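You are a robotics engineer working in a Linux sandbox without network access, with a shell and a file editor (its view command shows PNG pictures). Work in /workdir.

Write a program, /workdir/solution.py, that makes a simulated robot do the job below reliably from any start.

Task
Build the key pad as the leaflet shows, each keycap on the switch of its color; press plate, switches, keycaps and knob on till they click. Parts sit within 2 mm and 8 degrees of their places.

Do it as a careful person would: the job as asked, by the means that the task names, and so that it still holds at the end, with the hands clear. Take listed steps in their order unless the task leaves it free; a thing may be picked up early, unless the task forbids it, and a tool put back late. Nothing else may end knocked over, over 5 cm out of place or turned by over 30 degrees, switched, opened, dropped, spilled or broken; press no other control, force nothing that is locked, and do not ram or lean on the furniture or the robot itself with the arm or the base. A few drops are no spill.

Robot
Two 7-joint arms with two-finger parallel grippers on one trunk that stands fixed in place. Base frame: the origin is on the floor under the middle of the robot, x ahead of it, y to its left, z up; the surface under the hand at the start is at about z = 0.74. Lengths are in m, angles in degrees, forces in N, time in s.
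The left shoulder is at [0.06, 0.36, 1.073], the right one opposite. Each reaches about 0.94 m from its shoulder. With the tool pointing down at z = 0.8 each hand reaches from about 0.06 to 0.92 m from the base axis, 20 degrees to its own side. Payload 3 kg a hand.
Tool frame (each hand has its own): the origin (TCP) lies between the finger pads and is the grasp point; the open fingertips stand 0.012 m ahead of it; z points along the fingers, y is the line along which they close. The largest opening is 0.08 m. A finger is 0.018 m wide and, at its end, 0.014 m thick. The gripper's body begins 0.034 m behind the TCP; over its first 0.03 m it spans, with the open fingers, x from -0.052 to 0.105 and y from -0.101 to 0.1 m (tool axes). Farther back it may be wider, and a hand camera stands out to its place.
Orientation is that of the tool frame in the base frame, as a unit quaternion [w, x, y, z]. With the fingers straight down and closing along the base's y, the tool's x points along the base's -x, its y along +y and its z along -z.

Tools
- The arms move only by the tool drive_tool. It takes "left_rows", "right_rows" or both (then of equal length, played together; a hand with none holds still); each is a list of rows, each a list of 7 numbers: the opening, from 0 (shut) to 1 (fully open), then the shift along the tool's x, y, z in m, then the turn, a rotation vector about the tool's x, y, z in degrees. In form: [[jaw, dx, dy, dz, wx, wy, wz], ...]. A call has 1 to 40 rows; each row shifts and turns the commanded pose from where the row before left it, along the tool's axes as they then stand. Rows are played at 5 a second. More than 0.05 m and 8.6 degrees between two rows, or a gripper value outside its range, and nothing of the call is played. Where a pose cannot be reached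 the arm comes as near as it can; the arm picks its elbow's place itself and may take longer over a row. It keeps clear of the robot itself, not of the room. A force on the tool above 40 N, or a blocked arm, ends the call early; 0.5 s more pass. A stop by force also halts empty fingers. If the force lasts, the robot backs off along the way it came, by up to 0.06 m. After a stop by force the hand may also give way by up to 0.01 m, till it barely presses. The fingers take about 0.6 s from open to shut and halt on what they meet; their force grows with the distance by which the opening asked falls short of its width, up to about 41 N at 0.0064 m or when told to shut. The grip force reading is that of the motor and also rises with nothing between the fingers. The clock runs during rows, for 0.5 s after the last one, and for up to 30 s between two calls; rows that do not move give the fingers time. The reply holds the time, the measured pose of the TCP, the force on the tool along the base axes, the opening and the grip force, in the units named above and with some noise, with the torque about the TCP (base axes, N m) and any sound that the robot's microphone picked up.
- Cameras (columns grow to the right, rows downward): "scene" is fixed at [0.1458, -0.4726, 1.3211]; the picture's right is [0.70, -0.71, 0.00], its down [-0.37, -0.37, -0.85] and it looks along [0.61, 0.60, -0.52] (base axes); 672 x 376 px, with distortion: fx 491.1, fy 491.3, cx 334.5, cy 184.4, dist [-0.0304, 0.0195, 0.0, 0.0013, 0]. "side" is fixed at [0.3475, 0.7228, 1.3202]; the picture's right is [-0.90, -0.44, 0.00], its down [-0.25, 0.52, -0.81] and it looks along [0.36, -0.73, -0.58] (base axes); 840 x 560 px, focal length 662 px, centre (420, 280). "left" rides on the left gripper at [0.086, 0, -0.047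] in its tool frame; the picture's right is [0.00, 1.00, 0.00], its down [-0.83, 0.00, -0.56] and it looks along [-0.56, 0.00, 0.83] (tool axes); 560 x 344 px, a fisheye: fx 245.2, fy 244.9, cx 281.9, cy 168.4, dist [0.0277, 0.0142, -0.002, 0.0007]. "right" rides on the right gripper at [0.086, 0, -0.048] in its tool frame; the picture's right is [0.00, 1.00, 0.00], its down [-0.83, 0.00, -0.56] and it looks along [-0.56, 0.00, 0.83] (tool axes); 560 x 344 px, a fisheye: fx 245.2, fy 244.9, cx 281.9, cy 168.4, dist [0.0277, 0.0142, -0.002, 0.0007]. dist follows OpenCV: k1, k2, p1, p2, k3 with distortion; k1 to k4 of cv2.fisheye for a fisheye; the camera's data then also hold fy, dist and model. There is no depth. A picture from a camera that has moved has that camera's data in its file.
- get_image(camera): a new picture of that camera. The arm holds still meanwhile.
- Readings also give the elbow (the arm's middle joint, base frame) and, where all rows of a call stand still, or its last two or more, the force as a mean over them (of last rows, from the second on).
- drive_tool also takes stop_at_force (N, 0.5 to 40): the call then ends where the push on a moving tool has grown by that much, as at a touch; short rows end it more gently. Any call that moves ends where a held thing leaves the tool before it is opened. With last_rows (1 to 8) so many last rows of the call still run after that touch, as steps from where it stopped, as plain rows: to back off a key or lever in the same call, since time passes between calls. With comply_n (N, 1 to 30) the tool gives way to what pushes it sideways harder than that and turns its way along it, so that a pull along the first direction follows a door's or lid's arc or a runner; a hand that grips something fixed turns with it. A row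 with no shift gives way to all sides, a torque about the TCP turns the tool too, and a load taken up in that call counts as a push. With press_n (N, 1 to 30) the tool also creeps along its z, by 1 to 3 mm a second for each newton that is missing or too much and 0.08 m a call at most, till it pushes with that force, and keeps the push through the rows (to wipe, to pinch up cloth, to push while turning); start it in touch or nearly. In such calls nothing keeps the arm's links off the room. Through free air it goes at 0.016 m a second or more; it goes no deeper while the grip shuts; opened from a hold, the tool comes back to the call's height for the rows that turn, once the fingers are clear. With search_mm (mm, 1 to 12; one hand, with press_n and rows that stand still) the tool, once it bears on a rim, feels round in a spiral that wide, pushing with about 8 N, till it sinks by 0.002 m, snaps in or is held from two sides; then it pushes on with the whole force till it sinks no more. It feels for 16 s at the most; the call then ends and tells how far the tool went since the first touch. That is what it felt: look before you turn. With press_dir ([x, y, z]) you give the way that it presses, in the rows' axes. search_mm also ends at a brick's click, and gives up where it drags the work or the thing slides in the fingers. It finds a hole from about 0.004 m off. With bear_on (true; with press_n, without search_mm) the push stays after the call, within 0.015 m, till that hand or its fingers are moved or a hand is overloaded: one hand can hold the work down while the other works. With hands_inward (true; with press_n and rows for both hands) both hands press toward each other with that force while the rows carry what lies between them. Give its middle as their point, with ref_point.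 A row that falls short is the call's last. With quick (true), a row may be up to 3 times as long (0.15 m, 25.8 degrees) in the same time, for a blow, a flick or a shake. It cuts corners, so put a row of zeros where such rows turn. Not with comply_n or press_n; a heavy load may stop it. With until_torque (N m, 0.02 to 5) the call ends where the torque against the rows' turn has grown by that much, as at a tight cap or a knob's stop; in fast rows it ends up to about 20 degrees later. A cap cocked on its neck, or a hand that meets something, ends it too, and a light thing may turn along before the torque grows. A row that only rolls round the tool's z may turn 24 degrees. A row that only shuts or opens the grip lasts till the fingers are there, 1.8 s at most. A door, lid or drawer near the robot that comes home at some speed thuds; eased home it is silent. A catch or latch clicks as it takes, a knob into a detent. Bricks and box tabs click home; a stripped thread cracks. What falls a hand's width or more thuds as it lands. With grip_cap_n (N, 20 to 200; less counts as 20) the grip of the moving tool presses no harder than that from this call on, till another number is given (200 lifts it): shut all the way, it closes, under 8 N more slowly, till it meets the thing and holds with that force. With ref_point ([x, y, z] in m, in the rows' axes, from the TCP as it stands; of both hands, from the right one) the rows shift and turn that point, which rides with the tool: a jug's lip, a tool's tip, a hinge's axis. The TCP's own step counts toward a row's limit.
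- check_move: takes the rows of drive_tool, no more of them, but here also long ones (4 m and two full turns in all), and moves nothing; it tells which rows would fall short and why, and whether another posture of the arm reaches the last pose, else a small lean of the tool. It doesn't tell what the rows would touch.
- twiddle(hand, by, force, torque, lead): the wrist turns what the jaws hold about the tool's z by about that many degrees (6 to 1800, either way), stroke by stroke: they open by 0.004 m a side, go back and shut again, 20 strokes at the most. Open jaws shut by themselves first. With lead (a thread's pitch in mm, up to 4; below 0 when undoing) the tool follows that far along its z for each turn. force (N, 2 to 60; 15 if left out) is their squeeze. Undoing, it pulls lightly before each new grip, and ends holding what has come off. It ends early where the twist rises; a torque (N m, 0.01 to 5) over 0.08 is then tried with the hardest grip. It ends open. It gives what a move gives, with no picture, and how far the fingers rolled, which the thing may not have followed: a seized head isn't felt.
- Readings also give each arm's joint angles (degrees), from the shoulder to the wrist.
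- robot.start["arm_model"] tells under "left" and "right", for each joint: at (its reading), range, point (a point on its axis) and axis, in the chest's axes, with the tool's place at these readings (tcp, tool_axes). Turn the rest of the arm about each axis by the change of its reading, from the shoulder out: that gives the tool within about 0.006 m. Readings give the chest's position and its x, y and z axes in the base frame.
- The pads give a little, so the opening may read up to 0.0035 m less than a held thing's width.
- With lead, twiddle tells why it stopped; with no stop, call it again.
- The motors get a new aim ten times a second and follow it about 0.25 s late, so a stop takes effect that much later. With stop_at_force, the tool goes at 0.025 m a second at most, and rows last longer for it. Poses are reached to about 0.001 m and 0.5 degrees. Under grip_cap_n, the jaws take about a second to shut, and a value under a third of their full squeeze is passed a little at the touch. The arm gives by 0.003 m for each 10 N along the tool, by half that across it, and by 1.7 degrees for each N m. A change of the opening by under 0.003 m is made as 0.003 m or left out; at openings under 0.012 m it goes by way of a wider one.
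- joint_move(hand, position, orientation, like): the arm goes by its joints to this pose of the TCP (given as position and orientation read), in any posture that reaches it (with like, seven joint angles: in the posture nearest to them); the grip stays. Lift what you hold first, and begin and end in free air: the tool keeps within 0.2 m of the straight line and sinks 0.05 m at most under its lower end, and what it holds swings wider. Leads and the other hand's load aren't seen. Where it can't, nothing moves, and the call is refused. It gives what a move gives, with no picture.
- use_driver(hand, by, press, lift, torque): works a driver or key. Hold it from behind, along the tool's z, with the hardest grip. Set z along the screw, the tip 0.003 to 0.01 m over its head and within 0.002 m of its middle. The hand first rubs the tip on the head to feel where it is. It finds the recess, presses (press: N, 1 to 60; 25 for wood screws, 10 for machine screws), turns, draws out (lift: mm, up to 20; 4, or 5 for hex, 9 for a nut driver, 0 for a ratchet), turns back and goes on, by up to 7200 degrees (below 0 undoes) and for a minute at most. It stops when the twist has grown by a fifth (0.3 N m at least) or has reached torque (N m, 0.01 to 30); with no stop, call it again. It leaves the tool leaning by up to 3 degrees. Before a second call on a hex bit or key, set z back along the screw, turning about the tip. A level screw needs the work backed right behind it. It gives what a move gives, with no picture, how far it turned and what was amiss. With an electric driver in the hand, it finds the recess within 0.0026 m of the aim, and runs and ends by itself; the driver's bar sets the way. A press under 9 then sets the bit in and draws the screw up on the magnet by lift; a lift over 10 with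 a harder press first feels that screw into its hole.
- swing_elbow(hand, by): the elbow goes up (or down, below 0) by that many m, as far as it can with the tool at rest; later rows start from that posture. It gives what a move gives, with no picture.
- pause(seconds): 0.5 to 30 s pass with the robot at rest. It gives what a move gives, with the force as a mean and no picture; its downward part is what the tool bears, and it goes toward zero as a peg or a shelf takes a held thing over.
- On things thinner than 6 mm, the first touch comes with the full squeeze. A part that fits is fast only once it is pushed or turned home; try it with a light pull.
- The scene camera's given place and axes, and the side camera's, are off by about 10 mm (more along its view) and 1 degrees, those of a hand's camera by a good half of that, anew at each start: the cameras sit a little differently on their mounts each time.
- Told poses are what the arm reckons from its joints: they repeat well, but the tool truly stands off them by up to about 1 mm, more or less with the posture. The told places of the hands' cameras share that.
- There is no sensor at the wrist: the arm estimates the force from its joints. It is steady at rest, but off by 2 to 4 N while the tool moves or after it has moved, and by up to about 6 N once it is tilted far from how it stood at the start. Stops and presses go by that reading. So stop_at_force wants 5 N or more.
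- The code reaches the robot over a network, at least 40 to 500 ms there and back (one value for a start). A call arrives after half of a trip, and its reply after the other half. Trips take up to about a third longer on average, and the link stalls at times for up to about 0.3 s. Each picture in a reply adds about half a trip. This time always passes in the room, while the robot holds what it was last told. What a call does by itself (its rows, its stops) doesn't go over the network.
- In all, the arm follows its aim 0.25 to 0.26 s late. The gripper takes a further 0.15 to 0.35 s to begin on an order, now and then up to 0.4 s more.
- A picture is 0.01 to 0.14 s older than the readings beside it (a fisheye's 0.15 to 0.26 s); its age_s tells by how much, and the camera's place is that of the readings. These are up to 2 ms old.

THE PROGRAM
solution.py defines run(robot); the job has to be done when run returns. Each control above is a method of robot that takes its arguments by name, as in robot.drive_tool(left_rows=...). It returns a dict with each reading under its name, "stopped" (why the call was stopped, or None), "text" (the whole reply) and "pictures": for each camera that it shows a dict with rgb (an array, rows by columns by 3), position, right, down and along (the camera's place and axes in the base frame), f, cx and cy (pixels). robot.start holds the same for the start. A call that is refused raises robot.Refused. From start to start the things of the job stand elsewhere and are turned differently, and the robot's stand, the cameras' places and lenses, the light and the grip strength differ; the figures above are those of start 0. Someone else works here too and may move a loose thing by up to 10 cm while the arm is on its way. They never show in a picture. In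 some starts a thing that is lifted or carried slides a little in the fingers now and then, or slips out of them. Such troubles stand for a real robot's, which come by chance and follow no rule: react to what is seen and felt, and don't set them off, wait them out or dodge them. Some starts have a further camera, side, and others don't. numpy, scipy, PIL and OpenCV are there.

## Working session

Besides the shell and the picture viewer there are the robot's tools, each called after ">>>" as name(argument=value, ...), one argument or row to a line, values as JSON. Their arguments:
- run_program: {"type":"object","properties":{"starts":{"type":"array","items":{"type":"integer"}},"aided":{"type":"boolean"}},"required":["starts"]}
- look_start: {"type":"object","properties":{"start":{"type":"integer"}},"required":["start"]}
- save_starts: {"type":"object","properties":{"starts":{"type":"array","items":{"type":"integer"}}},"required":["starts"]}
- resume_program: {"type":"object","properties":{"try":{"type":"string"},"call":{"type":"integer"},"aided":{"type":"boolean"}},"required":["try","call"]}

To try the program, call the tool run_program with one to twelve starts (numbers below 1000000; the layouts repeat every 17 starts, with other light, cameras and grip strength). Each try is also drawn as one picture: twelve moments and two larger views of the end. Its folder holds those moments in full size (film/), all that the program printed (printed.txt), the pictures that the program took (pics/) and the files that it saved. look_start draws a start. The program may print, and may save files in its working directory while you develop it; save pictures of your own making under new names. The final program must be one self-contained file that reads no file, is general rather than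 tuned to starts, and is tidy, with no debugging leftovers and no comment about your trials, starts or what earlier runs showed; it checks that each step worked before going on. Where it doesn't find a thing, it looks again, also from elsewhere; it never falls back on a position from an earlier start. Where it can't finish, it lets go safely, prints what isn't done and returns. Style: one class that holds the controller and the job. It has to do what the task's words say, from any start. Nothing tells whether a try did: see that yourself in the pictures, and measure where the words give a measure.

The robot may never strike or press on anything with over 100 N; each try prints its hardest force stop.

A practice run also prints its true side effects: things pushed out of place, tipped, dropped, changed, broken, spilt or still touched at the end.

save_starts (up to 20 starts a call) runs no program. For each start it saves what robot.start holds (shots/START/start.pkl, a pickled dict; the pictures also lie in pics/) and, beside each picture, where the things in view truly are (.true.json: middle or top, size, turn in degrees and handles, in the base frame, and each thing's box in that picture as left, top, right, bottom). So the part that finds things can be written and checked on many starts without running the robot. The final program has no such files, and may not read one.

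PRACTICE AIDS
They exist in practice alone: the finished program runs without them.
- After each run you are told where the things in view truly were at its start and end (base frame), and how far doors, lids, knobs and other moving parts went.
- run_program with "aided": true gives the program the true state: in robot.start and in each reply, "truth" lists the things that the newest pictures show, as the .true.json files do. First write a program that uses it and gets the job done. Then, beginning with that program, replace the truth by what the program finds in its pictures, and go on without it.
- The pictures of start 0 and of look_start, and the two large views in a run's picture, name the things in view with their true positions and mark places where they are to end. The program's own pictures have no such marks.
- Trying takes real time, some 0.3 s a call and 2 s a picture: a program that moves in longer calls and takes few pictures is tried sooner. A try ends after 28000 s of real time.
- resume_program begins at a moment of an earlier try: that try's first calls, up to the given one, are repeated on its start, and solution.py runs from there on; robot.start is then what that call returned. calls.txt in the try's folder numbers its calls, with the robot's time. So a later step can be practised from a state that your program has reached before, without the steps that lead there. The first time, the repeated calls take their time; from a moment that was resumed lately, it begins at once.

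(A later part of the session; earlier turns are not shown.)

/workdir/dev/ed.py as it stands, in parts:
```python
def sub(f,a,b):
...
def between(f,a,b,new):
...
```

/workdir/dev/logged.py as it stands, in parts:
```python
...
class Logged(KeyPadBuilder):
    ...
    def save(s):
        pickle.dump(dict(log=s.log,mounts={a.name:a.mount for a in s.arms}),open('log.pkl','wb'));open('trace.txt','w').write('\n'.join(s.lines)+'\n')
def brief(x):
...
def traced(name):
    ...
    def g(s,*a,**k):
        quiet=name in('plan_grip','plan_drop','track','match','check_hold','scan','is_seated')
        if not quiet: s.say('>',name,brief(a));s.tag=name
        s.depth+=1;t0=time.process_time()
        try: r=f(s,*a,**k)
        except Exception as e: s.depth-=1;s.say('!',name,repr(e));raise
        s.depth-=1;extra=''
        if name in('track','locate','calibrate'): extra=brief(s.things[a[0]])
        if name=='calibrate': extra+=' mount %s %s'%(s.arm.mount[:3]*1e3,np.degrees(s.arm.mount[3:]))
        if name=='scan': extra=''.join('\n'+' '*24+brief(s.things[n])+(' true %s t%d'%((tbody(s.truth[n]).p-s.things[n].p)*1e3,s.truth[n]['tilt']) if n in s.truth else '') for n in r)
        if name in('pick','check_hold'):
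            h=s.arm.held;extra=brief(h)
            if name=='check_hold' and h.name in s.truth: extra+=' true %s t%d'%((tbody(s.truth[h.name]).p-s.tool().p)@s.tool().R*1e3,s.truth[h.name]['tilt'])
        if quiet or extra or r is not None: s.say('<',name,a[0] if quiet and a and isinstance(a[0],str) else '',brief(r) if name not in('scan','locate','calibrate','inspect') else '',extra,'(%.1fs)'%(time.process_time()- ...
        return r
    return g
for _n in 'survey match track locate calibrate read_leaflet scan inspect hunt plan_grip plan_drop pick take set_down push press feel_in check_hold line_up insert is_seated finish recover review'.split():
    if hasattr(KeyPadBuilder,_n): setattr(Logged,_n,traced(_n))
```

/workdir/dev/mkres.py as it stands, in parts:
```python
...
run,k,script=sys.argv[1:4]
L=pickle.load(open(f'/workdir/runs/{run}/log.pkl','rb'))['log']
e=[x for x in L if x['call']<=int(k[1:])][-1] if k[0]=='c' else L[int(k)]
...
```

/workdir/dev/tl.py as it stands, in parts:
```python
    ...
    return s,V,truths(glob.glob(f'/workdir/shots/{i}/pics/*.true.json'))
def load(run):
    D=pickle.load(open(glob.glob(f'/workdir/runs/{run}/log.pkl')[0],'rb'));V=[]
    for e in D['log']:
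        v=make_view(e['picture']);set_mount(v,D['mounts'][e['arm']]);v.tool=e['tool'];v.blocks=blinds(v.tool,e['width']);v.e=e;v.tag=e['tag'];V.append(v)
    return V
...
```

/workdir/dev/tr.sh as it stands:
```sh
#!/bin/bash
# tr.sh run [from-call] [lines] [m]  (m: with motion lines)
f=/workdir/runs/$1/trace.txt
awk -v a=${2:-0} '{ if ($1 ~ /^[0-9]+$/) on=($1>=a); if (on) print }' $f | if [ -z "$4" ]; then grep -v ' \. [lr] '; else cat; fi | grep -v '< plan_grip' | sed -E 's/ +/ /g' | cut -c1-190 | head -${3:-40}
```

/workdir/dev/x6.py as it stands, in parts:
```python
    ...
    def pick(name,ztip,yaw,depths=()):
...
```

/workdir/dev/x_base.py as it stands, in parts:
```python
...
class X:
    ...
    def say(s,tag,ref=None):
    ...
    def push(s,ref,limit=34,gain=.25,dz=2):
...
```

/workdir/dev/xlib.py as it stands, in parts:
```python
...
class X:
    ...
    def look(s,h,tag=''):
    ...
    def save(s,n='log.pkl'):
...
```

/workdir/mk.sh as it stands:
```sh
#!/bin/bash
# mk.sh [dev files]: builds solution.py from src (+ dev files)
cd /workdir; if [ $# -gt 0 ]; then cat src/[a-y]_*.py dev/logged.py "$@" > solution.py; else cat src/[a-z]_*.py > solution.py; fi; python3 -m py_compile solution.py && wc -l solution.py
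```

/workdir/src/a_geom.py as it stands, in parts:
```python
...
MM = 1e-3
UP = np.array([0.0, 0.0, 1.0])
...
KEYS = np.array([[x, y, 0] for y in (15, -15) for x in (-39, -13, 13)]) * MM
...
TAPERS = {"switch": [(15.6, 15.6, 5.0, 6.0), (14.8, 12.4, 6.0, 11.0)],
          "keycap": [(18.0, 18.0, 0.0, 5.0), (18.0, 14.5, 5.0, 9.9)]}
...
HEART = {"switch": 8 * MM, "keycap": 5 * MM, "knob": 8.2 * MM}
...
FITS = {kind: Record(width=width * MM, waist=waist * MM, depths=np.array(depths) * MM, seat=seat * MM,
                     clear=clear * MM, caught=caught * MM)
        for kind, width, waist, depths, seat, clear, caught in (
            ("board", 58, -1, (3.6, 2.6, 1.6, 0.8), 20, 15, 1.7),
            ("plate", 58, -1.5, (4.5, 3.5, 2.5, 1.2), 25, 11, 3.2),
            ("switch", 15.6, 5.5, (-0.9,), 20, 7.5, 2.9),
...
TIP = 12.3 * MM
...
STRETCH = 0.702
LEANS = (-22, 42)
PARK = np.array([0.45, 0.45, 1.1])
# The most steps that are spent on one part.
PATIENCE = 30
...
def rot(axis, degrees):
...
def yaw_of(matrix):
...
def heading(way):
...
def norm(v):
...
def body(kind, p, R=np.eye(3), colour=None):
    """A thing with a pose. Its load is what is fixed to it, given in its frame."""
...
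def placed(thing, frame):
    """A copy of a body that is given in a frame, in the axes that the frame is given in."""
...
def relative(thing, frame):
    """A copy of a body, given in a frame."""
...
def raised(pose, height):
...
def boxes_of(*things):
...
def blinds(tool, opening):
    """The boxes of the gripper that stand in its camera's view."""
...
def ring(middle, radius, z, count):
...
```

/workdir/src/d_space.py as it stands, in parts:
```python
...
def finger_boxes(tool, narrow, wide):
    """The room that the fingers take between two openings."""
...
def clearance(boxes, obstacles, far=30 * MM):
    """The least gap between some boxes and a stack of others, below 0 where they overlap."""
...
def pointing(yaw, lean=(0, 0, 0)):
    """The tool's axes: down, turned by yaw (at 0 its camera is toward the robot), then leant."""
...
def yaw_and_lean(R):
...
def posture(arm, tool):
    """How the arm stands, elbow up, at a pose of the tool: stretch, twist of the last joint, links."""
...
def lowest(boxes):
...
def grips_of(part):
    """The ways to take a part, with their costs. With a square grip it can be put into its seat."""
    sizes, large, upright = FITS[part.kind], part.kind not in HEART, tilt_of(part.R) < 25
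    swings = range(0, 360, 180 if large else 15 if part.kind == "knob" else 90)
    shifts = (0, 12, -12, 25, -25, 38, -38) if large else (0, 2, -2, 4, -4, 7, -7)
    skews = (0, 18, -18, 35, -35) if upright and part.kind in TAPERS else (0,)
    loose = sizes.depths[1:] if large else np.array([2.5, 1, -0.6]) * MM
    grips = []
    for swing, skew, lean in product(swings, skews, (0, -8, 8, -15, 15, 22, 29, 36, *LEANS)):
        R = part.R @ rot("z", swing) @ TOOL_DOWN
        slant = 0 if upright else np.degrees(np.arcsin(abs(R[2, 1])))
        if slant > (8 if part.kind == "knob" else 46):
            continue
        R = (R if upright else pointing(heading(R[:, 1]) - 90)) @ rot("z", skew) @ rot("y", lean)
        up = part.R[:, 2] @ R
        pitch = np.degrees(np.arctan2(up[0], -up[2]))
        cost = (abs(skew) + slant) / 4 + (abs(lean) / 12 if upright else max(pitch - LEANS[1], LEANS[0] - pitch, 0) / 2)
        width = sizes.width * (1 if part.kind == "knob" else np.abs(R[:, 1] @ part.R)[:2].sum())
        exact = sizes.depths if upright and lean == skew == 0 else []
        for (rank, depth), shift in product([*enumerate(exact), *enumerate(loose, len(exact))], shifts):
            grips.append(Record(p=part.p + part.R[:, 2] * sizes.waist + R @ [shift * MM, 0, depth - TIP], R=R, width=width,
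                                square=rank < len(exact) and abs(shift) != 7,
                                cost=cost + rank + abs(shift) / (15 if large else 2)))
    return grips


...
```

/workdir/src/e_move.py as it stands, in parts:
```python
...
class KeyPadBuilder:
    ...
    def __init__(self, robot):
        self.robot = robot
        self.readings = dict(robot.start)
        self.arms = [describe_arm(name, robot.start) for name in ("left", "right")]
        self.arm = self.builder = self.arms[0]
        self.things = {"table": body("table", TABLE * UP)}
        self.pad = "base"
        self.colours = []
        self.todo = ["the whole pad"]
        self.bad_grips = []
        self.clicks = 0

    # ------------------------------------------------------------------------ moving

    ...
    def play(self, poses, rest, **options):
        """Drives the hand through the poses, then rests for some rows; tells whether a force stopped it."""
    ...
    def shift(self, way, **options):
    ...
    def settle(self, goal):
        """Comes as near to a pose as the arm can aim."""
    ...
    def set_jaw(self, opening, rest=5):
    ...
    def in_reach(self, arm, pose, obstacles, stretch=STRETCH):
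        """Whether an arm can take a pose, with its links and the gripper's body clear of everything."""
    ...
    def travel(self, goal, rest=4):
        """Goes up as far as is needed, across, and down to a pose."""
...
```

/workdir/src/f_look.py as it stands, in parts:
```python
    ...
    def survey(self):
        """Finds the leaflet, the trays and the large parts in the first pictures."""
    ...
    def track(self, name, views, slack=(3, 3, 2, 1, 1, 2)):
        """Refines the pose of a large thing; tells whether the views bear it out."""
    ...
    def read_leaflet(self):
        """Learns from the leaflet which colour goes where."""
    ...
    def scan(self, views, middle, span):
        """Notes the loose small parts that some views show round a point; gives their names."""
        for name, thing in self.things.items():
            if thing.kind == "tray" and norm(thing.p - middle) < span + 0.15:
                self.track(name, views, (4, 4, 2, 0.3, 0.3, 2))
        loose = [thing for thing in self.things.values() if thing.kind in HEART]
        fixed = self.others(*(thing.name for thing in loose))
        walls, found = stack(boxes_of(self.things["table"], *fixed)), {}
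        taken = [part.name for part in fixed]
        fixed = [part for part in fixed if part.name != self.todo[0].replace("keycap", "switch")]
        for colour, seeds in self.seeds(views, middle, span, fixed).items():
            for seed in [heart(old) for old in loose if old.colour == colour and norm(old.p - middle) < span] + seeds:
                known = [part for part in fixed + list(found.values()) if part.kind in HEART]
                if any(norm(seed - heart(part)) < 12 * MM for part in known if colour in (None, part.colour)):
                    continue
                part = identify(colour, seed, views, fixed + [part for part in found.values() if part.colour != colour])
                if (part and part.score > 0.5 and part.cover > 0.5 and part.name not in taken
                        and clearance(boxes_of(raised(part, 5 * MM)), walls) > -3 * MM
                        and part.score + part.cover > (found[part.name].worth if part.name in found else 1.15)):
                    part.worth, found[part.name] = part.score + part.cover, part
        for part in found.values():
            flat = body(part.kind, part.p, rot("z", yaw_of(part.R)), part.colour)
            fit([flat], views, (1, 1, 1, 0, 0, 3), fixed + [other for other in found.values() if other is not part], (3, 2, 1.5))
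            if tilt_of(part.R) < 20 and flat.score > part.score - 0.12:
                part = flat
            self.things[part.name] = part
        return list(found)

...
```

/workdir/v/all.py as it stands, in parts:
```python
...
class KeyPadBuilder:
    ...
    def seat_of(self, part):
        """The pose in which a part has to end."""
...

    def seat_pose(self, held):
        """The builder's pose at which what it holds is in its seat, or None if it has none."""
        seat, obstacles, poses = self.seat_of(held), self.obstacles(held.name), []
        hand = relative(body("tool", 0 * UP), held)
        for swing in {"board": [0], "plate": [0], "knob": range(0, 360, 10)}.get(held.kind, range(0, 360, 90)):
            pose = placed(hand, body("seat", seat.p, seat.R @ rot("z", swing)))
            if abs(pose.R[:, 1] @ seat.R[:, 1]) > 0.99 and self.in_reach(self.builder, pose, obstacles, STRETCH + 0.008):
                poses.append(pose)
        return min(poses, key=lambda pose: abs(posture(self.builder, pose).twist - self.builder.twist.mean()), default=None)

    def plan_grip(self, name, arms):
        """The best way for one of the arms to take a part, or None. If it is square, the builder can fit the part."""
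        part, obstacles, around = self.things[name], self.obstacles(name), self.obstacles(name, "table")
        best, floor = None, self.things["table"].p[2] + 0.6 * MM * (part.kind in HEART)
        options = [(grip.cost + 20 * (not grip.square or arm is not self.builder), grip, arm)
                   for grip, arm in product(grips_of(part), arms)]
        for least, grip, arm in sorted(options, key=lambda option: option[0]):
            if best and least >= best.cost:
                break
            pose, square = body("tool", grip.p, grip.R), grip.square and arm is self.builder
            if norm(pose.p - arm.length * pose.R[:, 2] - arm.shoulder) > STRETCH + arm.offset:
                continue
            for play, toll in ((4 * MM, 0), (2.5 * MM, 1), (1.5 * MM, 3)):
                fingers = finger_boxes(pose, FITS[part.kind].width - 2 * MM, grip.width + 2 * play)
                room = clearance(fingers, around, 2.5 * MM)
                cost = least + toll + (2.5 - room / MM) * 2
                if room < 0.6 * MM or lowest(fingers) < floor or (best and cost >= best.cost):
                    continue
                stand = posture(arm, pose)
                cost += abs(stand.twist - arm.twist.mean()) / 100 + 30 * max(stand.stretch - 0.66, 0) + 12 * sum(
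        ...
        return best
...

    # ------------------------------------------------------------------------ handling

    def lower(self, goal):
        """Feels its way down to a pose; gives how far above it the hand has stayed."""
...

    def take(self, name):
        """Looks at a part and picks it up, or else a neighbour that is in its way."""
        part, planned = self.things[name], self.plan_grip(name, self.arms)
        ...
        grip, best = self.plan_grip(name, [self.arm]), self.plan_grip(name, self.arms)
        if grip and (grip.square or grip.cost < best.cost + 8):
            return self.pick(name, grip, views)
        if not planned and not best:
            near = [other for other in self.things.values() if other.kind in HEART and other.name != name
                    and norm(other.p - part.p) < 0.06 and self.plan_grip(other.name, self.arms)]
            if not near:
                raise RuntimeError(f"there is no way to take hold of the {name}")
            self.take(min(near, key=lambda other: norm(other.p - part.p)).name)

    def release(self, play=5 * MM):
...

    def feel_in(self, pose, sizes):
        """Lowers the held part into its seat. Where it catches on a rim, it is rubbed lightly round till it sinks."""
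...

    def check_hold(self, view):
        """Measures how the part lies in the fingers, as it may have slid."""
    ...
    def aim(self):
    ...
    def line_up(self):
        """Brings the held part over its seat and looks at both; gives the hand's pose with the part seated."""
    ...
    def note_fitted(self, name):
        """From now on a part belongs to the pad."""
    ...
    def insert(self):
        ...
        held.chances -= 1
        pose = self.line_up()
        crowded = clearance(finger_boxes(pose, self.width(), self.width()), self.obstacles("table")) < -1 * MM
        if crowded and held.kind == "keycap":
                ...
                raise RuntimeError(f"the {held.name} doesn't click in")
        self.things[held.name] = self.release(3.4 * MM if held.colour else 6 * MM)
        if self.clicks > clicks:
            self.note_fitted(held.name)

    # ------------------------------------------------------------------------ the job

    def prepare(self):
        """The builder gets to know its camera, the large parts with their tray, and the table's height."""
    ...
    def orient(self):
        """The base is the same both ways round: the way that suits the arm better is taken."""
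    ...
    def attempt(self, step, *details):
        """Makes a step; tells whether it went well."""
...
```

```bash
cd /workdir && dev/tr.sh 027_start4 44 400 | grep -E "> take|< pick|check_hold|> set_down|< push|< press|! |is_seated .* True|hunt|< scan" | sed -E 's/ s0.00//g; s/\([0-9.]+s\)//' | cut -c1-175 | head -75
```

```text
 45 16 86 > take [board]
 49 18 90 < is_seated board True 
 49 18 90 > take [plate]
 59 21 108 < pick None <plate [ 1.01 -0. 6. ] y-180.0 t179.8> 
 63 23 115 < check_hold [<plate [-0.51 -0.55 6.03] y-179.8 t179.9>, 0.7589] <plate [-0.51 -0.55 6.03] y-179.8 t179.9> true [ 0.68 -0.39 5.8 ] t0 
 70 23 127 > take [plate]
 74 25 131 < is_seated plate True 
 86 25 148 < push True 
 87 25 150 < press True 
 87 25 150 > hunt [red switch]
 93 28 159 < scan 
 93 28 159 > take [red switch]
 97 30 191 < scan 
 103 31 205 < pick None <red switch [-0. 0. 19.02] y-90.0 t179.7> 
 105 32 210 < check_hold [<red switch [-2.21 -0.3 19.37] y-90.1 t175.4>, 1] <red switch [-0. 0. 19.02] y-90.0 t179.7> true [-0.25 -0.59 18.9 ] t0 
 119 32 232 < push True 
 121 32 236 > take [yellow switch]
 125 34 241 < scan 
 132 35 257 < pick None <yellow switch [ 0.17 0. 19.13] y180.0 t180.0> 
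 134 36 262 < check_hold [<yellow switch [ 0.39 -0.09 19.51] y179.8 t177.0>, 1] <yellow switch [ 0.17 0. 19.13] y180.0 t180.0> true [ 1.8 -0.63 19.3 ] t2 
 150 36 286 < push True 
 152 36 289 > take [blue switch]
 156 38 294 < scan 
 163 39 309 < pick None <blue switch [ 0.73 0. 18.77] y180.0 t179.9> 
 165 40 314 < check_hold [<blue switch [ 2.56 -1.43 17.27] y-179.8 t177.5>, 0.6842] <blue switch [ 0.73 0. 18.77] y180.0 t179.9> true [ 1.02 -0.98 17.6 ] t0 
 177 40 331 < push True 
 179 40 334 > take [green switch]
 183 42 339 < scan 
 190 43 355 < pick None <green switch [-0.1 -0. 19.6] y180.0 t180.0> 
 192 44 360 < check_hold [<green switch [-0.33 -0.32 19.22] y179.9 t177.0>, 1] <green switch [-0.1 -0. 19.6] y180.0 t180.0> true [ 1.45 -1.01 18.2 ] t0 
 203 44 375 < push True 
 205 44 378 > take [orange switch]
 209 46 386 < scan 
 217 47 404 < pick None <orange switch [-2.05 -0. 18.3 ] y-90.0 t179.9> 
 219 48 410 < check_hold [<orange switch [-6.54 -0.83 19.16] y-90.3 t175.0>, 0.7727] <orange switch [-2.05 -0. 18.3 ] y-90.0 t179.9> true [-2.24 -0.98 17.52] t0 
 239 48 439 < push True 
 241 48 442 > take [purple switch]
 258 56 471 < scan 
 262 58 507 < scan 
 270 59 526 < pick None <purple switch [ 3.63 0. 15.03] y-180.0 t179.8> 
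 270 59 526 > set_down []
 274 59 563 > take [purple switch]
 279 61 574 < scan 
 286 62 590 < pick None <purple switch [-0.21 -0. 19.67] y-180.0 t180.0> 
 288 63 593 < check_hold [<purple switch [-0.67 -0.04 19.45] y179.7 t179.4>, 0.8333] <purple switch [-0.21 -0. 19.67] y-180.0 t180.0> true [ 0.57 -0.47 18.9 ] t1 
 299 63 609 < push True 
 301 63 612 > take [red keycap]
 305 65 618 < scan 
 312 66 638 < pick None <red keycap [ 0.51 0. 15.76] y180.0 t179.9> 
 314 67 642 < check_hold [<red keycap [ 2.18 -1.64 13.94] y-176.5 t174.3>, 0.8108] <red keycap [ 0.51 0. 15.76] y180.0 t179.9> true [ 0.7 -0.21 15. ] t1 
 328 67 661 < push True 
 330 67 664 > take [yellow keycap]
 334 69 672 < scan 
 340 70 686 < pick None <yellow keycap [-0.83 -0. 16.4 ] y-90.0 t171.8> 
 340 70 686 > set_down []
 344 70 697 > take [yellow keycap]
 348 72 703 < scan 
 355 73 724 < pick None <yellow keycap [-0.09 0. 15.65] y180.0 t179.8> 
 357 74 726 < check_hold [<yellow keycap [10.56 -0.45 17.64] y179.6 t178.8>, 0.766] <yellow keycap [-0.09 0. 15.65] y180.0 t179.8> true [ 0.21 -0.02 15.2 ] t1 
 367 74 741 < push True 
 369 74 744 > take [blue keycap]
 373 76 752 < scan 
 379 77 768 < pick None <blue keycap [-2.1 -0. 14.84] y0.0 t179.9> 
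 379 77 768 > set_down []
 383 77 779 > take [blue keycap]
 387 79 783 < scan 
 394 80 800 < pick None <blue keycap [ 0.18 -0. 15.03] y-90.0 t180.0> 
 396 81 805 < check_hold [<blue keycap [ 9.93 -0.56 16.74] y-89.5 t178.1>, 0.8125] <blue keycap [ 0.18 -0. 15.03] y-90.0 t180.0> true [-0.33 -0.21 14.1 ] t0 
 411 81 827 < push True 
 413 81 830 > take [green keycap]
 417 83 837 < scan 
 424 84 850 < pick None <green keycap [-0.16 -0. 15.64] y-90.0 t179.9> 
 426 85 855 < check_hold [<green keycap [ 9.1 -0.56 17.67] y-89.4 t176.9>, 0.7021] <green keycap [-0.16 -0. 15.64] y-90.0 t179.9> true [-0.92 -0.38 15.4 ] t0 
 430 85 862 > take [green keycap]
 434 87 869 < scan 
```

```bash
cd /workdir && dev/tr.sh 027_start4 394 62 m | cut -c1-170 | grep -v "> insert\|> line_up"; grep -A3 "^ *434 " runs/027_start4/trace.txt | sed -E 's/ +/ /g' | cut -c1-170
```

```text
 394 80 800 . r 5 [ 648.5 -129.5 778.6] F [ 0.2 1.1 -0.5] w16.8 
 394 80 800 < pick None <blue keycap [ 0.18 -0. 15.03] y-90.0 t180.0 s0.00> (0.1s)
 395 80 805 . r 15 [ 654.7 -210.8 820.1] F [ 0.8 1.7 -0.7] w16.8 
 396 81 805 < check_hold [<blue keycap [ 9.93 -0.56 16.74] y-89.5 t178.1 s0.00>, 0.8125] <blue keycap [ 0.18 -0. 15.03] y-90.0 t180.0 s0.00> true [-0.33 -0.21 14.1 ] t0 (
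 396 81 805 < track plate True <plate [ 639.28 -223.91 764.22] y-7.9 t0.1 s0.92> (0.1s)
 396 81 805 < line_up <tool [ 654.44 -210.83 785.81] y172.1 t179.9 s0.00> (0.3s)
 396 81 805 > feel_in [<tool [ 654.44 -210.83 785.81] y172.1 t179.9 s0.00>, <>]
 397 81 807 . r 6 [ 654.8 -211. 793.1] F [0.4 0.8 1.2] w16.8 
 398 81 809 . r 5 [ 655.3 -210.7 789.7] F [0.8 0.8 1.4] w16.8 stopped in row 6 (right hand): the force on the tool changed
 399 81 812 . r 11 [ 654.4 -210.3 788.2] F [-4.4 1.6 2.5] w16.8 
 400 81 813 . r 2 [ 654.3 -210.1 788. ] F [-4. 0.7 5.8] w16.8 
 401 81 814 . r 1 [ 654.3 -210.4 788. ] F [-1.4 2.1 1.7] w16.8 
 401 81 814 > push [<tool [ 654.44 -210.83 785.81] y172.1 t179.9 s0.00>]
 402 81 816 . r 0 [ 654.3 -210.4 788.1] F [-1.6 1.9 1.8] w16.8 
 403 81 817 . r 1 [ 654.3 -210.3 788. ] F [-2.8 1.5 3.8] w16.8 
 404 81 818 . r 1 [ 654.2 -210.1 787.3] F [-4.8 1.2 7.3] w16.8 
 405 81 819 . r 1 [ 654.2 -210.2 787.2] F [-4.8 2.3 9.8] w16.8 
 406 81 820 . r 1 [ 654.2 -210.2 787.2] F [-3.9 1.7 13.3] w16.8 
 407 81 822 . r 1 [ 654.2 -210.2 787.1] F [-3. 1. 16.7] w16.8 
 408 81 823 . r 1 [ 654.2 -210. 787.1] F [-4.8 0.7 20.8] w16.8 
 409 81 824 . r 1 [ 654.2 -209.9 786.9] F [-3.2 1.4 23.8] w16.8 
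 410 81 825 . r 1 [ 654.1 -210.1 785.8] F [-4.9 1.6 25.7] w16.8 ['heard: snap'] 
 411 81 827 . r 4 [ 654.3 -210.2 785.8] F [-1.5 3. -1. ] w16.8 
 411 81 827 < push True (0.0s)
 412 81 828 . r 0 [ 655.2 -210.1 786.9] F [-0.2 2.5 -0.8] w20.0 
 413 81 830 . r 5 [ 655.1 -210.8 814.7] F [ 0.4 1.4 -0.9] w20.0 
 413 81 830 > take [green keycap]
 413 81 830 > inspect [green keycap, 114.1]
 414 81 835 . r 18 [700.3 28.5 797.7] F [0.2 0. 0.6] w36.0 
 416 82 837 . r 4 [631.8 -29.6 798.1] F [ 1.2 1.4 -0.3] w36.0 
 417 83 837 < track left tray True <tray [660.76 -5.33 739.31] y0.0 t0.1 s1.00> (0.0s)
 417 83 837 < scan 
 <green keycap [678.72 -36.36 743.52] y24.3 t0.0 s0.95> true [-0.72 0.36 0.48] t0 (1.0s)
 417 83 837 < inspect (1.1s)
 417 83 837 < is_seated green keycap False (0.0s)
 417 83 837 > pick [green keycap, <grip right sq1 c0.4 o26.0 [678.72 -36.36 759.02] y114 l0>, [<>, <>]]
 418 83 840 . r 3 [678.7 -36.4 791.1] F [-0.8 1.5 -0.1] w26.0 
 420 84 843 . r 5 [678.9 -36. 771.5] F [ 0. 1.4 -0.1] w26.0 
 421 84 844 . r 1 [678.8 -36. 770.7] F [-0.1 1.4 0.2] w26.0 
 422 84 846 . r 7 [678.8 -36.4 758.9] F [-0.1 1.4 1.4] w26.0 
 423 84 848 . r 0 [678.9 -36.4 759. ] F [-0. 1.4 1.5] w16.8 
 424 84 850 . r 5 [678.7 -37.1 782.5] F [-0.1 1.8 -0.8] w16.8 
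 424 84 850 < pick None <green keycap [-0.16 -0. 15.64] y-90.0 t179.9 s0.00> (0.1s)
 425 84 855 . r 18 [ 598.2 -232.5 821.4] F [ 0.4 2.1 -0.2] w16.8 
 426 85 855 < check_hold [<green keycap [ 9.1 -0.56 17.67] y-89.4 t176.9 s0.00>, 0.7021] <green keycap [-0.16 -0. 15.64] y-90.0 t179.9 s0.00> true [-0.92 -0.38 15.4 ] t0 
 426 85 855 < track plate True <plate [ 639.89 -223.93 764.63] y-8.1 t0.3 s0.86> (0.1s)
 426 85 855 < line_up <tool [ 599.02 -233.36 786.79] y171.9 t179.7 s0.00> (0.3s)
 427 85 857 . r 6 [ 599. -232.7 794.8] F [0.2 1.5 0.8] w16.8 
 428 85 859 . r 1 [ 598.8 -233.6 793.9] F [0.3 2.7 1.7] w16.8 
 429 85 860 . r 0 [ 599.1 -234.5 793.8] F [0.4 1.6 0.9] w20.0 
 430 85 862 . r 5 [ 599.2 -234.5 821.4] F [-0.1 1.3 -1.2] w20.0 
 430 85 862 > take [green keycap]
 430 85 862 > inspect [green keycap, 81.85]
 431 85 867 . r 14 [ 650.7 -190.1 833.3] F [0.1 0.8 0.2] w36.0 
 433 86 869 . r 4 [ 562.6 -203.3 833.4] F [1.1 0.4 0.1] w36.0 
 434 87 869 < track right tray False <tray [ 660.88 -405.04 742.34] y-0.8 t0.1 s0.94> (0.0s)
 434 87 869 < scan 
 <green keycap [ 605.69 -234.96 769.58] y-11.5 t38.4 s0.95> true [ 2.31 -0.04 -4.58] t38 (9.3s)
 434 87 869 < track right tray False <tray [ 660.88 -405.04 742.34] y-0.8 t0.1 s0.94> (0.0s)
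 434 87 869 < scan 
 <green keycap [ 605.69 -234.96 769.58] y-11.5 t38.4 s0.95> true [ 2.31 -0.04 -4.58] t38 (9.3s)
 434 87 869 < inspect (9.3s)
 434 87 869 < track plate True <plate [ 639.55 -222.83 764.16] y-9.0 t0.1 s0.86> (0.2s)
 434 87 869 < is_seated green keycap False (0.2s)
 434 87 869 < plan_grip green keycap None (0.4s)
 434 87 869 < plan_grip green keycap None (0.5s)
 434 87 869 > take [green keycap]
 434 87 869 < plan_grip green keycap None (0.5s)
 434 87 869 > inspect [green keycap, 12.89]
 435 87 883 . r 11 [ 667.3 -268.5 823.5] F [0.2 1. 0.3] w36.0 
 437 88 885 . r 4 [ 624.9 -190.6 823.1] F [-0.3 0.2 -0.3] w36.0 
 438 89 885 < track right tray True <tray [ 657.56 -401.21 744.92] y-0.5 t0.2 s1.00> (0.0s)
```

View /workdir/runs/027_start4/film.png

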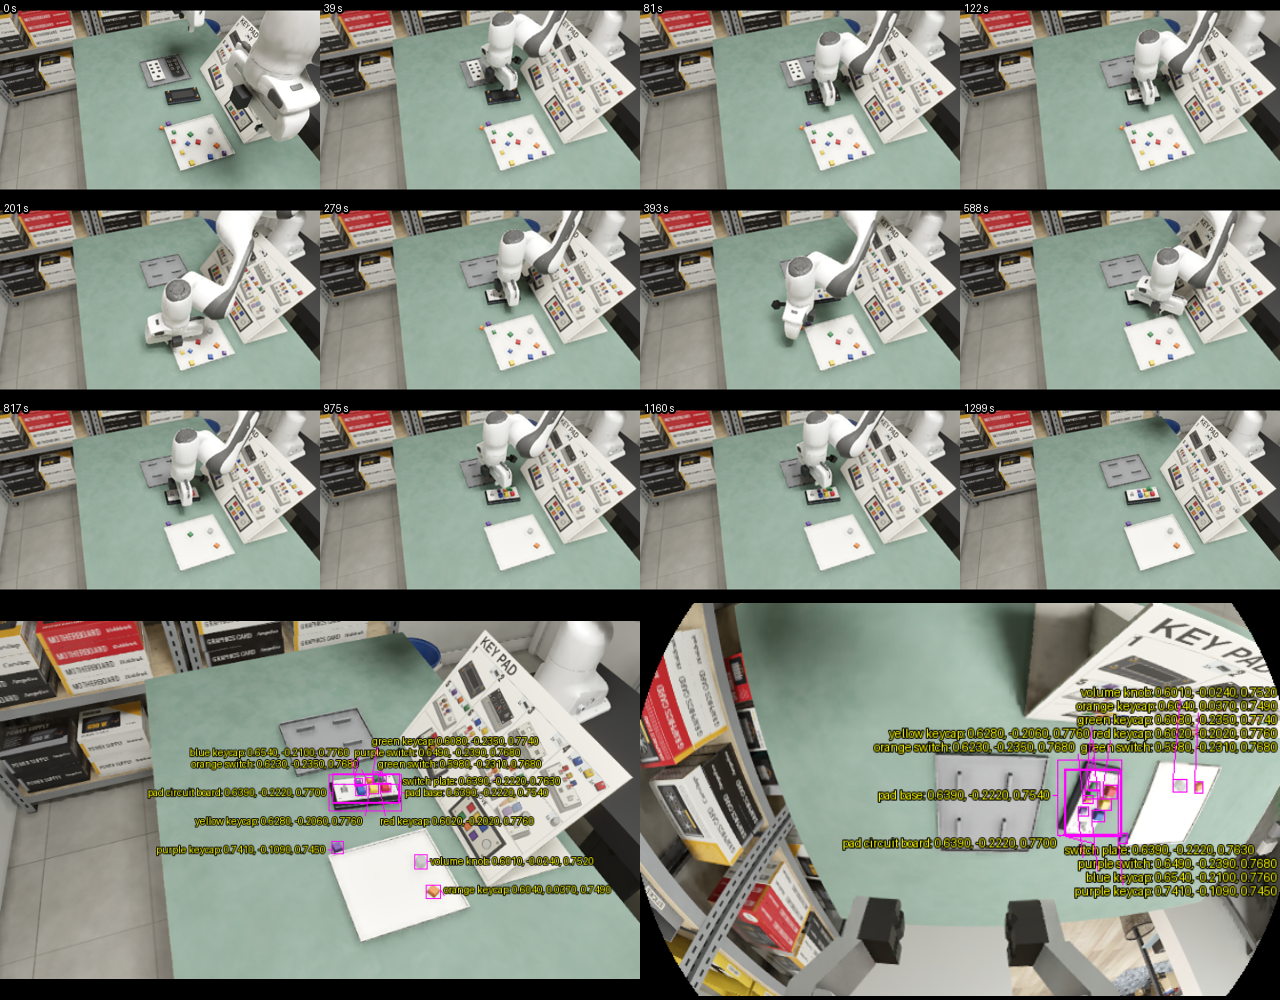

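```bash
cd /workdir
cd dev && python3 - <<'E'
from ed import *
# chunked logs
sub('L',"""        pickle.dump(dict(log=s.log,mounts={a.name:a.mount for a in s.arms}),open('log.pkl','wb'));open""","""        for k in range(0,max(len(s.log),1),40): pickle.dump(dict(log=s.log[k:k+40],mounts={a.name:a.mount for a in s.arms}),open('log%02d.pkl'%(k//40),'wb'))
        open""")
sub('dev/tl.py',"""    D=pickle.load(open(glob.glob(f'/workdir/runs/{run}/log.pkl')[0],'rb'));V=[]
    for e in D['log']:
""","""    Ds=[pickle.load(open(f,'rb')) for f in sorted(glob.glob(f'/workdir/runs/{run}/log*.pkl'))];D=Ds[0];V=[]
    for e in [e for d in Ds for e in d['log']][part]:
""")
sub('dev/tl.py',"def load(run):","def load(run,part=slice(None)):")
sub('dev/tl.py',"v.blocks=blinds(v.tool,e['width']);","v.blocks=blinds(v.tool,e['width'])+(boxes_of(placed(e['held'],v.tool)) if e['held'] else []);")
sub('dev/mkres.py',"L=pickle.load(open(f'/workdir/runs/{run}/log.pkl','rb'))['log']","import glob\nL=[e for f in sorted(glob.glob(f'/workdir/runs/{run}/log*.pkl')) for e in pickle.load(open(f,'rb'))['log']]")
sub('L',"is_seated finish","is_seated drag plan_drag finish")
sub('L',"'scan','is_seated')","'scan','is_seated','plan_drag')")
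# the rolled entry
between('g','    def seat_pose(','    def plan_grip(','''    def roll_for(self, part):
        """How far a keycap has to be rolled for the inner finger to clear the cap across from it."""
        if part.kind != "keycap":
            return 0
        across = KEYS[self.colours.index(part.colour)] * [1, -1, 1]
        capped = any(other.kind == "keycap" and norm((other.p - across)[:2]) < MM for other in self.things[self.pad].load)
        return ROLL * np.sign(across[1]) * capped

    def seat_pose(self, held):
        """The builder's pose at which what it holds is in its seat, or None if it has none."""
        seat, obstacles, poses = self.seat_of(held), self.obstacles(held.name), []
        hand, seat.R = relative(body("tool", 0 * UP), held), seat.R @ rot("x", self.roll_for(held))
        for swing in {"board": [0], "plate": [0], "knob": range(0, 360, 10)}.get(held.kind, range(0, 360, 90)):
            pose = placed(hand, body("seat", seat.p, seat.R @ rot("z", swing)))
            if abs(pose.R[:, 1] @ seat.R[:, 1]) > 0.99 and self.in_reach(self.builder, pose, obstacles, STRETCH + 0.008):
                poses.append(pose)
        return min(poses, key=lambda pose: abs(posture(self.builder, pose).twist - self.builder.twist.mean()), default=None)

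''')
sub('a','LEANS = (-22, 42)\n','LEANS = (-22, 42)\nROLL = 12\n')
between('g','    def feel_in(','    def check_hold(','''    def feel_in(self, pose, sizes, unsure):
        """Lowers the held part into its seat, and rubs it lightly round where it catches or may have caught on a rim."""
        clicks, depth = self.clicks, pose.p[2] + sizes.caught - 3 * MM
        self.settle(raised(pose, sizes.clear))
        for count, radius in enumerate((1, 1, 2, 2, 1, 0)):
            stopped = self.shift((depth - self.tool().p[2]) * UP, step=2 * MM, stop_at_force=7)
            tool = self.tool()
            ease = 0 if stopped else round(tool.p[2] - depth, 3)
            sunk = self.clicks > clicks or tool.p[2] - pose.p[2] < sizes.caught and count >= unsure
            if sunk or not radius:
                break
            circle = [(0, 0), *np.round(ring(0 * UP, radius * 1.1, 0, 8 * radius)[0][:, :2], 3), (radius * MM, 0), (0, 0)]
            self.play([body("tool", tool.p + [x, y, ease - MM], tool.R) for x, y in circle], 1)
        if ease:
            self.shift(ease * UP)
        if not sunk:
            raise RuntimeError(f"the {self.arm.held.name} doesn't go in")

''')
between('g','        pose = self.line_up()\n','        self.things[held.name] = self.release','''        pose, rolled = self.line_up(), bool(self.roll_for(held))
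        self.feel_in(pose, FITS[held.kind], rolled)
        if held.kind in HEART and not rolled and self.clicks == clicks and not self.push(pose) and held.kind == "switch":
            raise RuntimeError(f"the {held.name} doesn't click in")
''')
sub('g','''        if self.clicks > clicks:
            self.note_fitted(held.name)
''','''        if self.clicks > clicks:
            self.note_fitted(held.name)
        elif rolled:
            self.things[held.name].R = self.seat_of(held).R
''')
sub('d','''grips.append(Record(p=part.p + part.R[:, 2] * sizes.waist + R @ [shift * MM, 0, depth - TIP], R=R, width=width,
                                square=rank < len(exact) and abs(shift) != 7,''','''middle = part.p + part.R[:, 2] * sizes.waist + shift * MM * (part.R if large else R)[:, 0]
            grips.append(Record(p=middle + R[:, 2] * (depth - TIP), R=R, width=width,
                                square=rank < len(exact) and abs(shift) != 7,''')
sub('f','self.track(name, views, (4, 4, 2, 0.3, 0.3, 2))','self.track(name, views, (4, 4, 0.5, 0.1, 0.1, 2))')
sub('g','''    # ------------------------------------------------------------------------ handling
''','''    def plan_drag(self, name):
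        """A pose of the shut fingers on a part's top, and the way in which to slide it to a place with room."""
        part, around, obstacles = self.things[name], self.obstacles(name, "table"), self.obstacles(name)
        small, options = part.kind in HEART, []
        middle, R, half = boxes_of(part)[0]
        foot, top = lowest(boxes_of(part)), middle + (np.abs(R[2]) @ half - 2 * MM if small else half[2]) * UP
        room = np.array([27, 27, 15] if small else [72, 50, 15]) * MM
        for angle in range(0, 360, 15):
            way = rot("z", angle)[:, 0]
            for distance in np.arange(1, 40) * 4 * MM:
                moved = body(part.kind, part.p + way * distance + (4 if small else 2) * MM * UP, part.R)
                if clearance(boxes_of(moved), around) < -2 * MM:
                    break
                place = np.r_[(middle + way * distance)[:2], foot + 17 * MM]
                if distance > 15 * MM and clearance([(place, rot("z", yaw_of(part.R)), room)], around) > 0:
                    options.append((distance * self.chance.uniform(1, 2), way, distance))
                    break
        for _, way, distance in sorted(options, key=lambda option: option[0]):
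            for ahead, swing in product((0, 6 * MM, 11 * MM), (0, 180, 90, 270)):
                pose = body("tool", top + TIP * UP + way * ahead, pointing(heading(way) + swing))
                path = [body("tool", pose.p + way * step, pose.R) for step in np.linspace(0, distance, 6)]
                if all(self.in_reach(self.arm, step, obstacles) and clearance(finger_boxes(step, 0, 0), around) > 0.5 * MM
                       for step in path):
                    return pose, way * distance
        raise RuntimeError(f"there is no way to take hold of the {name}")

    # ------------------------------------------------------------------------ handling
''')
sub('g','''    def take(self, name):
        """Looks at a part and picks it up, or else a neighbour that is in its way."""''','''    def drag(self, name):
        """Slides a part out of a tight place, with the shut fingertips on its top."""
        pose, way = self.plan_drag(name)
        self.arm.jaw = 0
        self.travel(raised(pose, 30 * MM), rest=6)
        self.lower(raised(pose, -4 * MM))
        self.shift(way, step=3 * MM, press_n=5)
        self.shift(35 * MM * UP, step=7 * MM)
        self.things[name].p += way

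    def take(self, name):
        """Looks at a part and picks it up; if there is no room for the fingers, it makes room."""''')
sub('g','''            if not near:
                raise RuntimeError(f"there is no way to take hold of the {name}")
            self.take(min(near, key=lambda other: norm(other.p - part.p)).name)
''','''            if near and name == self.todo[0]:
                return self.take(min(near, key=lambda other: norm(other.p - part.p)).name)
            self.drag(name)
''')
sub('g','''        if grip and (grip.square or grip.cost < best.cost + 8):
            return self.pick(name, grip, views)
''','''        if grip and (grip.square or grip.cost < best.cost + 8):
            return self.pick(name, grip, views)
''')
sub('e','''        self.clicks = 0
''','''        self.clicks = 0
        self.chance = np.random.default_rng(0)
''')
E
cat > x22.py <<'E'
def run(robot):
    s=Logged(robot)
    try:
        s.survey();s.prepare();s.read_leaflet();s.orient()
        s.todo=["board","plate"]+[f"{c} {k}" for k in TAPERS for c in s.colours]+["knob"]
        for name,offs in (('board',((0,50,0),(20,78,5))),('plate',((0,76,0),(-20,48,20),(40,20,50)))):
            for x,y,a in offs:
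                for k in range(8):
                    if s.arm.held: break
                    s.attempt(s.advance,name)
                print(name,'held',bool(s.arm.held),'after',k)
                if not s.arm.held: return
                b=s.things['base'];side=np.sign((s.things[s.arm.name+' tray'].p-b.p)@b.R[:,1])
                s.travel(body('tool',b.p+b.R@[x*MM,side*y*MM,.06],pointing(yaw_and_lean(s.aim().R)[0]+a)));s.look()
                s.set_jaw(.08);s.attempt(s.note_loss);s.say('DROPPED',x,y,a)
            for k in range(12):
                if name in s.todo: s.attempt(s.advance,name)
            print(name,name not in s.todo)
    except Exception: traceback.print_exc(limit=-3)
    finally: s.save();print('calls',s.robot.n,'pictures',len(s.log),'t',s.readings['t'],'todo',s.todo[:1])
E
cd ..; ./mk.sh dev/x22.py
```

```text
1625 solution.py
```

>>> run_program(
  starts=[0,4],
  aided=true,
)

```text
start 0: the program ran to its end; ended at 278 s after 110 calls; force stops 0; side effects: none; picture: runs/028_start0/film.png
truly, at the start (base frame, m): pad base middle [0.651, 0.102, 0.754], turned -152.0 degrees; pad circuit board middle [0.735, 0.304, 0.768], turned -105.0 degrees; switch plate middle [0.643, 0.328, 0.757], turned -105.0 degrees; red switch middle [0.648, -0.072, 0.752], turned 47.0 degrees; yellow switch middle [0.737, -0.028, 0.752], turned -27.0 degrees; blue switch middle [0.882, -0.189, 0.748], turned 142.0 degrees; green switch middle [0.65, -0.033, 0.752], turned -176.0 degrees; orange switch middle [0.684, -0.037, 0.752], turned -94.0 degrees; purple switch middle [0.574, -0.118, 0.748], turned -18.0 degrees; red keycap middle [0.76, -0.09, 0.749], turned 170.0 degrees; yellow keycap middle [0.762, -0.125, 0.749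], turned -90.0 degrees; blue keycap middle [0.736, -0.167, 0.749], turned 76.0 degrees; green keycap middle [0.662, -0.123, 0.749], turned -113.0 degrees; orange keycap middle [0.647, -0.166, 0.749], turned 104.0 degrees; purple keycap middle [0.722, -0.124, 0.749], turned -35.0 degrees; volume knob middle [0.616, -0.126, 0.752], turned -19.0 degrees
truly, at the end (base frame, m): pad base middle [0.651, 0.102, 0.754], turned -152.0 degrees; pad circuit board middle [0.534, 0.153, 0.752], turned -153.0 degrees; switch plate middle [0.643, 0.328, 0.757], turned -105.0 degrees; red switch middle [0.648, -0.072, 0.752], turned 47.0 degrees; yellow switch middle [0.737, -0.028, 0.752], turned -27.0 degrees; blue switch middle [0.882, -0.189, 0.748], turned 142.0 degrees; green switch middle [0.65, -0.033, 0.752], turned -176.0 degrees; orange switch middle [0.684, -0.037, 0.752], turned -94.0 degrees; purple switch middle [0.574, -0.118, 0.748], turned -18.0 degrees; red keycap middle [0.76, -0.09, 0.749], turned 170.0 degrees; yellow keycap middle [0.762, -0.125, 0.749], turned -90.0 degrees; blue keycap middle [0.736, -0.167, 0.749], turned 76.0 degrees; green keycap middle [0.662, -0.123, 0.749], turned -113.0 degrees; orange keycap middle [0.647, -0.166, 0.749], turned 104.0 degrees; purple keycap middle [0.722, -0.124, 0.749], turned -35.0 degrees; volume knob middle [0.616, -0.126, 0.752], turned -19.0 degrees
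board held True after 1
Trouble: the board has slipped out of the fingers.
board held False after 7
calls 110 pictures 32 t 277.5 todo ['board']

start 4: the program ran to its end; ended at 110 s after 69 calls; force stops 0; side effects: none; picture: runs/028_start4/film.png
truly, at the start (base frame, m): pad base middle [0.637, -0.224, 0.754], turned 172.0 degrees; pad circuit board middle [0.61, -0.404, 0.768], turned 89.0 degrees; switch plate middle [0.705, -0.405, 0.757], turned 89.0 degrees; red switch middle [0.75, -0.026, 0.752], turned -5.0 degrees; yellow switch middle [0.735, 0.025, 0.752], turned 90.0 degrees; blue switch middle [0.703, -0.002, 0.752], turned 122.0 degrees; green switch middle [0.735, -0.063, 0.752], turned 90.0 degrees; orange switch middle [0.774, -0.098, 0.748], turned -127.0 degrees; purple switch middle [0.593, 0.073, 0.752], turned 162.0 degrees; red keycap middle [0.663, 0.003, 0.749], turned -123.0 degrees; yellow keycap middle [0.717, 0.071, 0.749], turned -1.0 degrees; blue keycap middle [0.645, 0.07, 0.749], turned 163.0 degrees; green keycap middle [0.678, -0.036, 0.749], turned 24.0 degrees; orange keycap middle [0.604, 0.037, 0.749], turned -150.0 degrees; purple keycap middle [0.741, -0.109, 0.745], turned -85.0 degrees; volume knob middle [0.601, -0.024, 0.752], turned -14.0 degrees
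truly, at the end (base frame, m): pad base middle [0.637, -0.224, 0.754], turned 172.0 degrees; pad circuit board middle [0.626, -0.283, 0.759], turned -6.0 degrees; switch plate middle [0.705, -0.405, 0.757], turned 89.0 degrees; red switch middle [0.75, -0.026, 0.752], turned -5.0 degrees; yellow switch middle [0.735, 0.025, 0.752], turned 90.0 degrees; blue switch middle [0.703, -0.002, 0.752], turned 122.0 degrees; green switch middle [0.735, -0.063, 0.752], turned 90.0 degrees; orange switch middle [0.774, -0.098, 0.748], turned -127.0 degrees; purple switch middle [0.593, 0.073, 0.752], turned 162.0 degrees; red keycap middle [0.663, 0.003, 0.749], turned -123.0 degrees; yellow keycap middle [0.717, 0.071, 0.749], turned -1.0 degrees; blue keycap middle [0.645, 0.07, 0.749], turned 163.0 degrees; green keycap middle [0.678, -0.036, 0.749], turned 24.0 degrees; orange keycap middle [0.604, 0.037, 0.749], turned -150.0 degrees; purple keycap middle [0.741, -0.109, 0.745], turned -85.0 degrees; volume knob middle [0.601, -0.024, 0.752], turned -14.0 degrees
board held True after 1
Trouble: the board has slipped out of the fingers.
Trouble: there is no way to take hold of the board.
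Trouble: there is no way to take hold of the board.
Trouble: there is no way to take hold of the board.
Trouble: there is no way to take hold of the board.
Trouble: there is no way to take hold of the board.
Trouble: there is no way to take hold of the board.
Trouble: there is no way to take hold of the board.
Trouble: there is no way to take hold of the board.
board held False after 7
calls 69 pictures 31 t 109.4 todo ['board']
```

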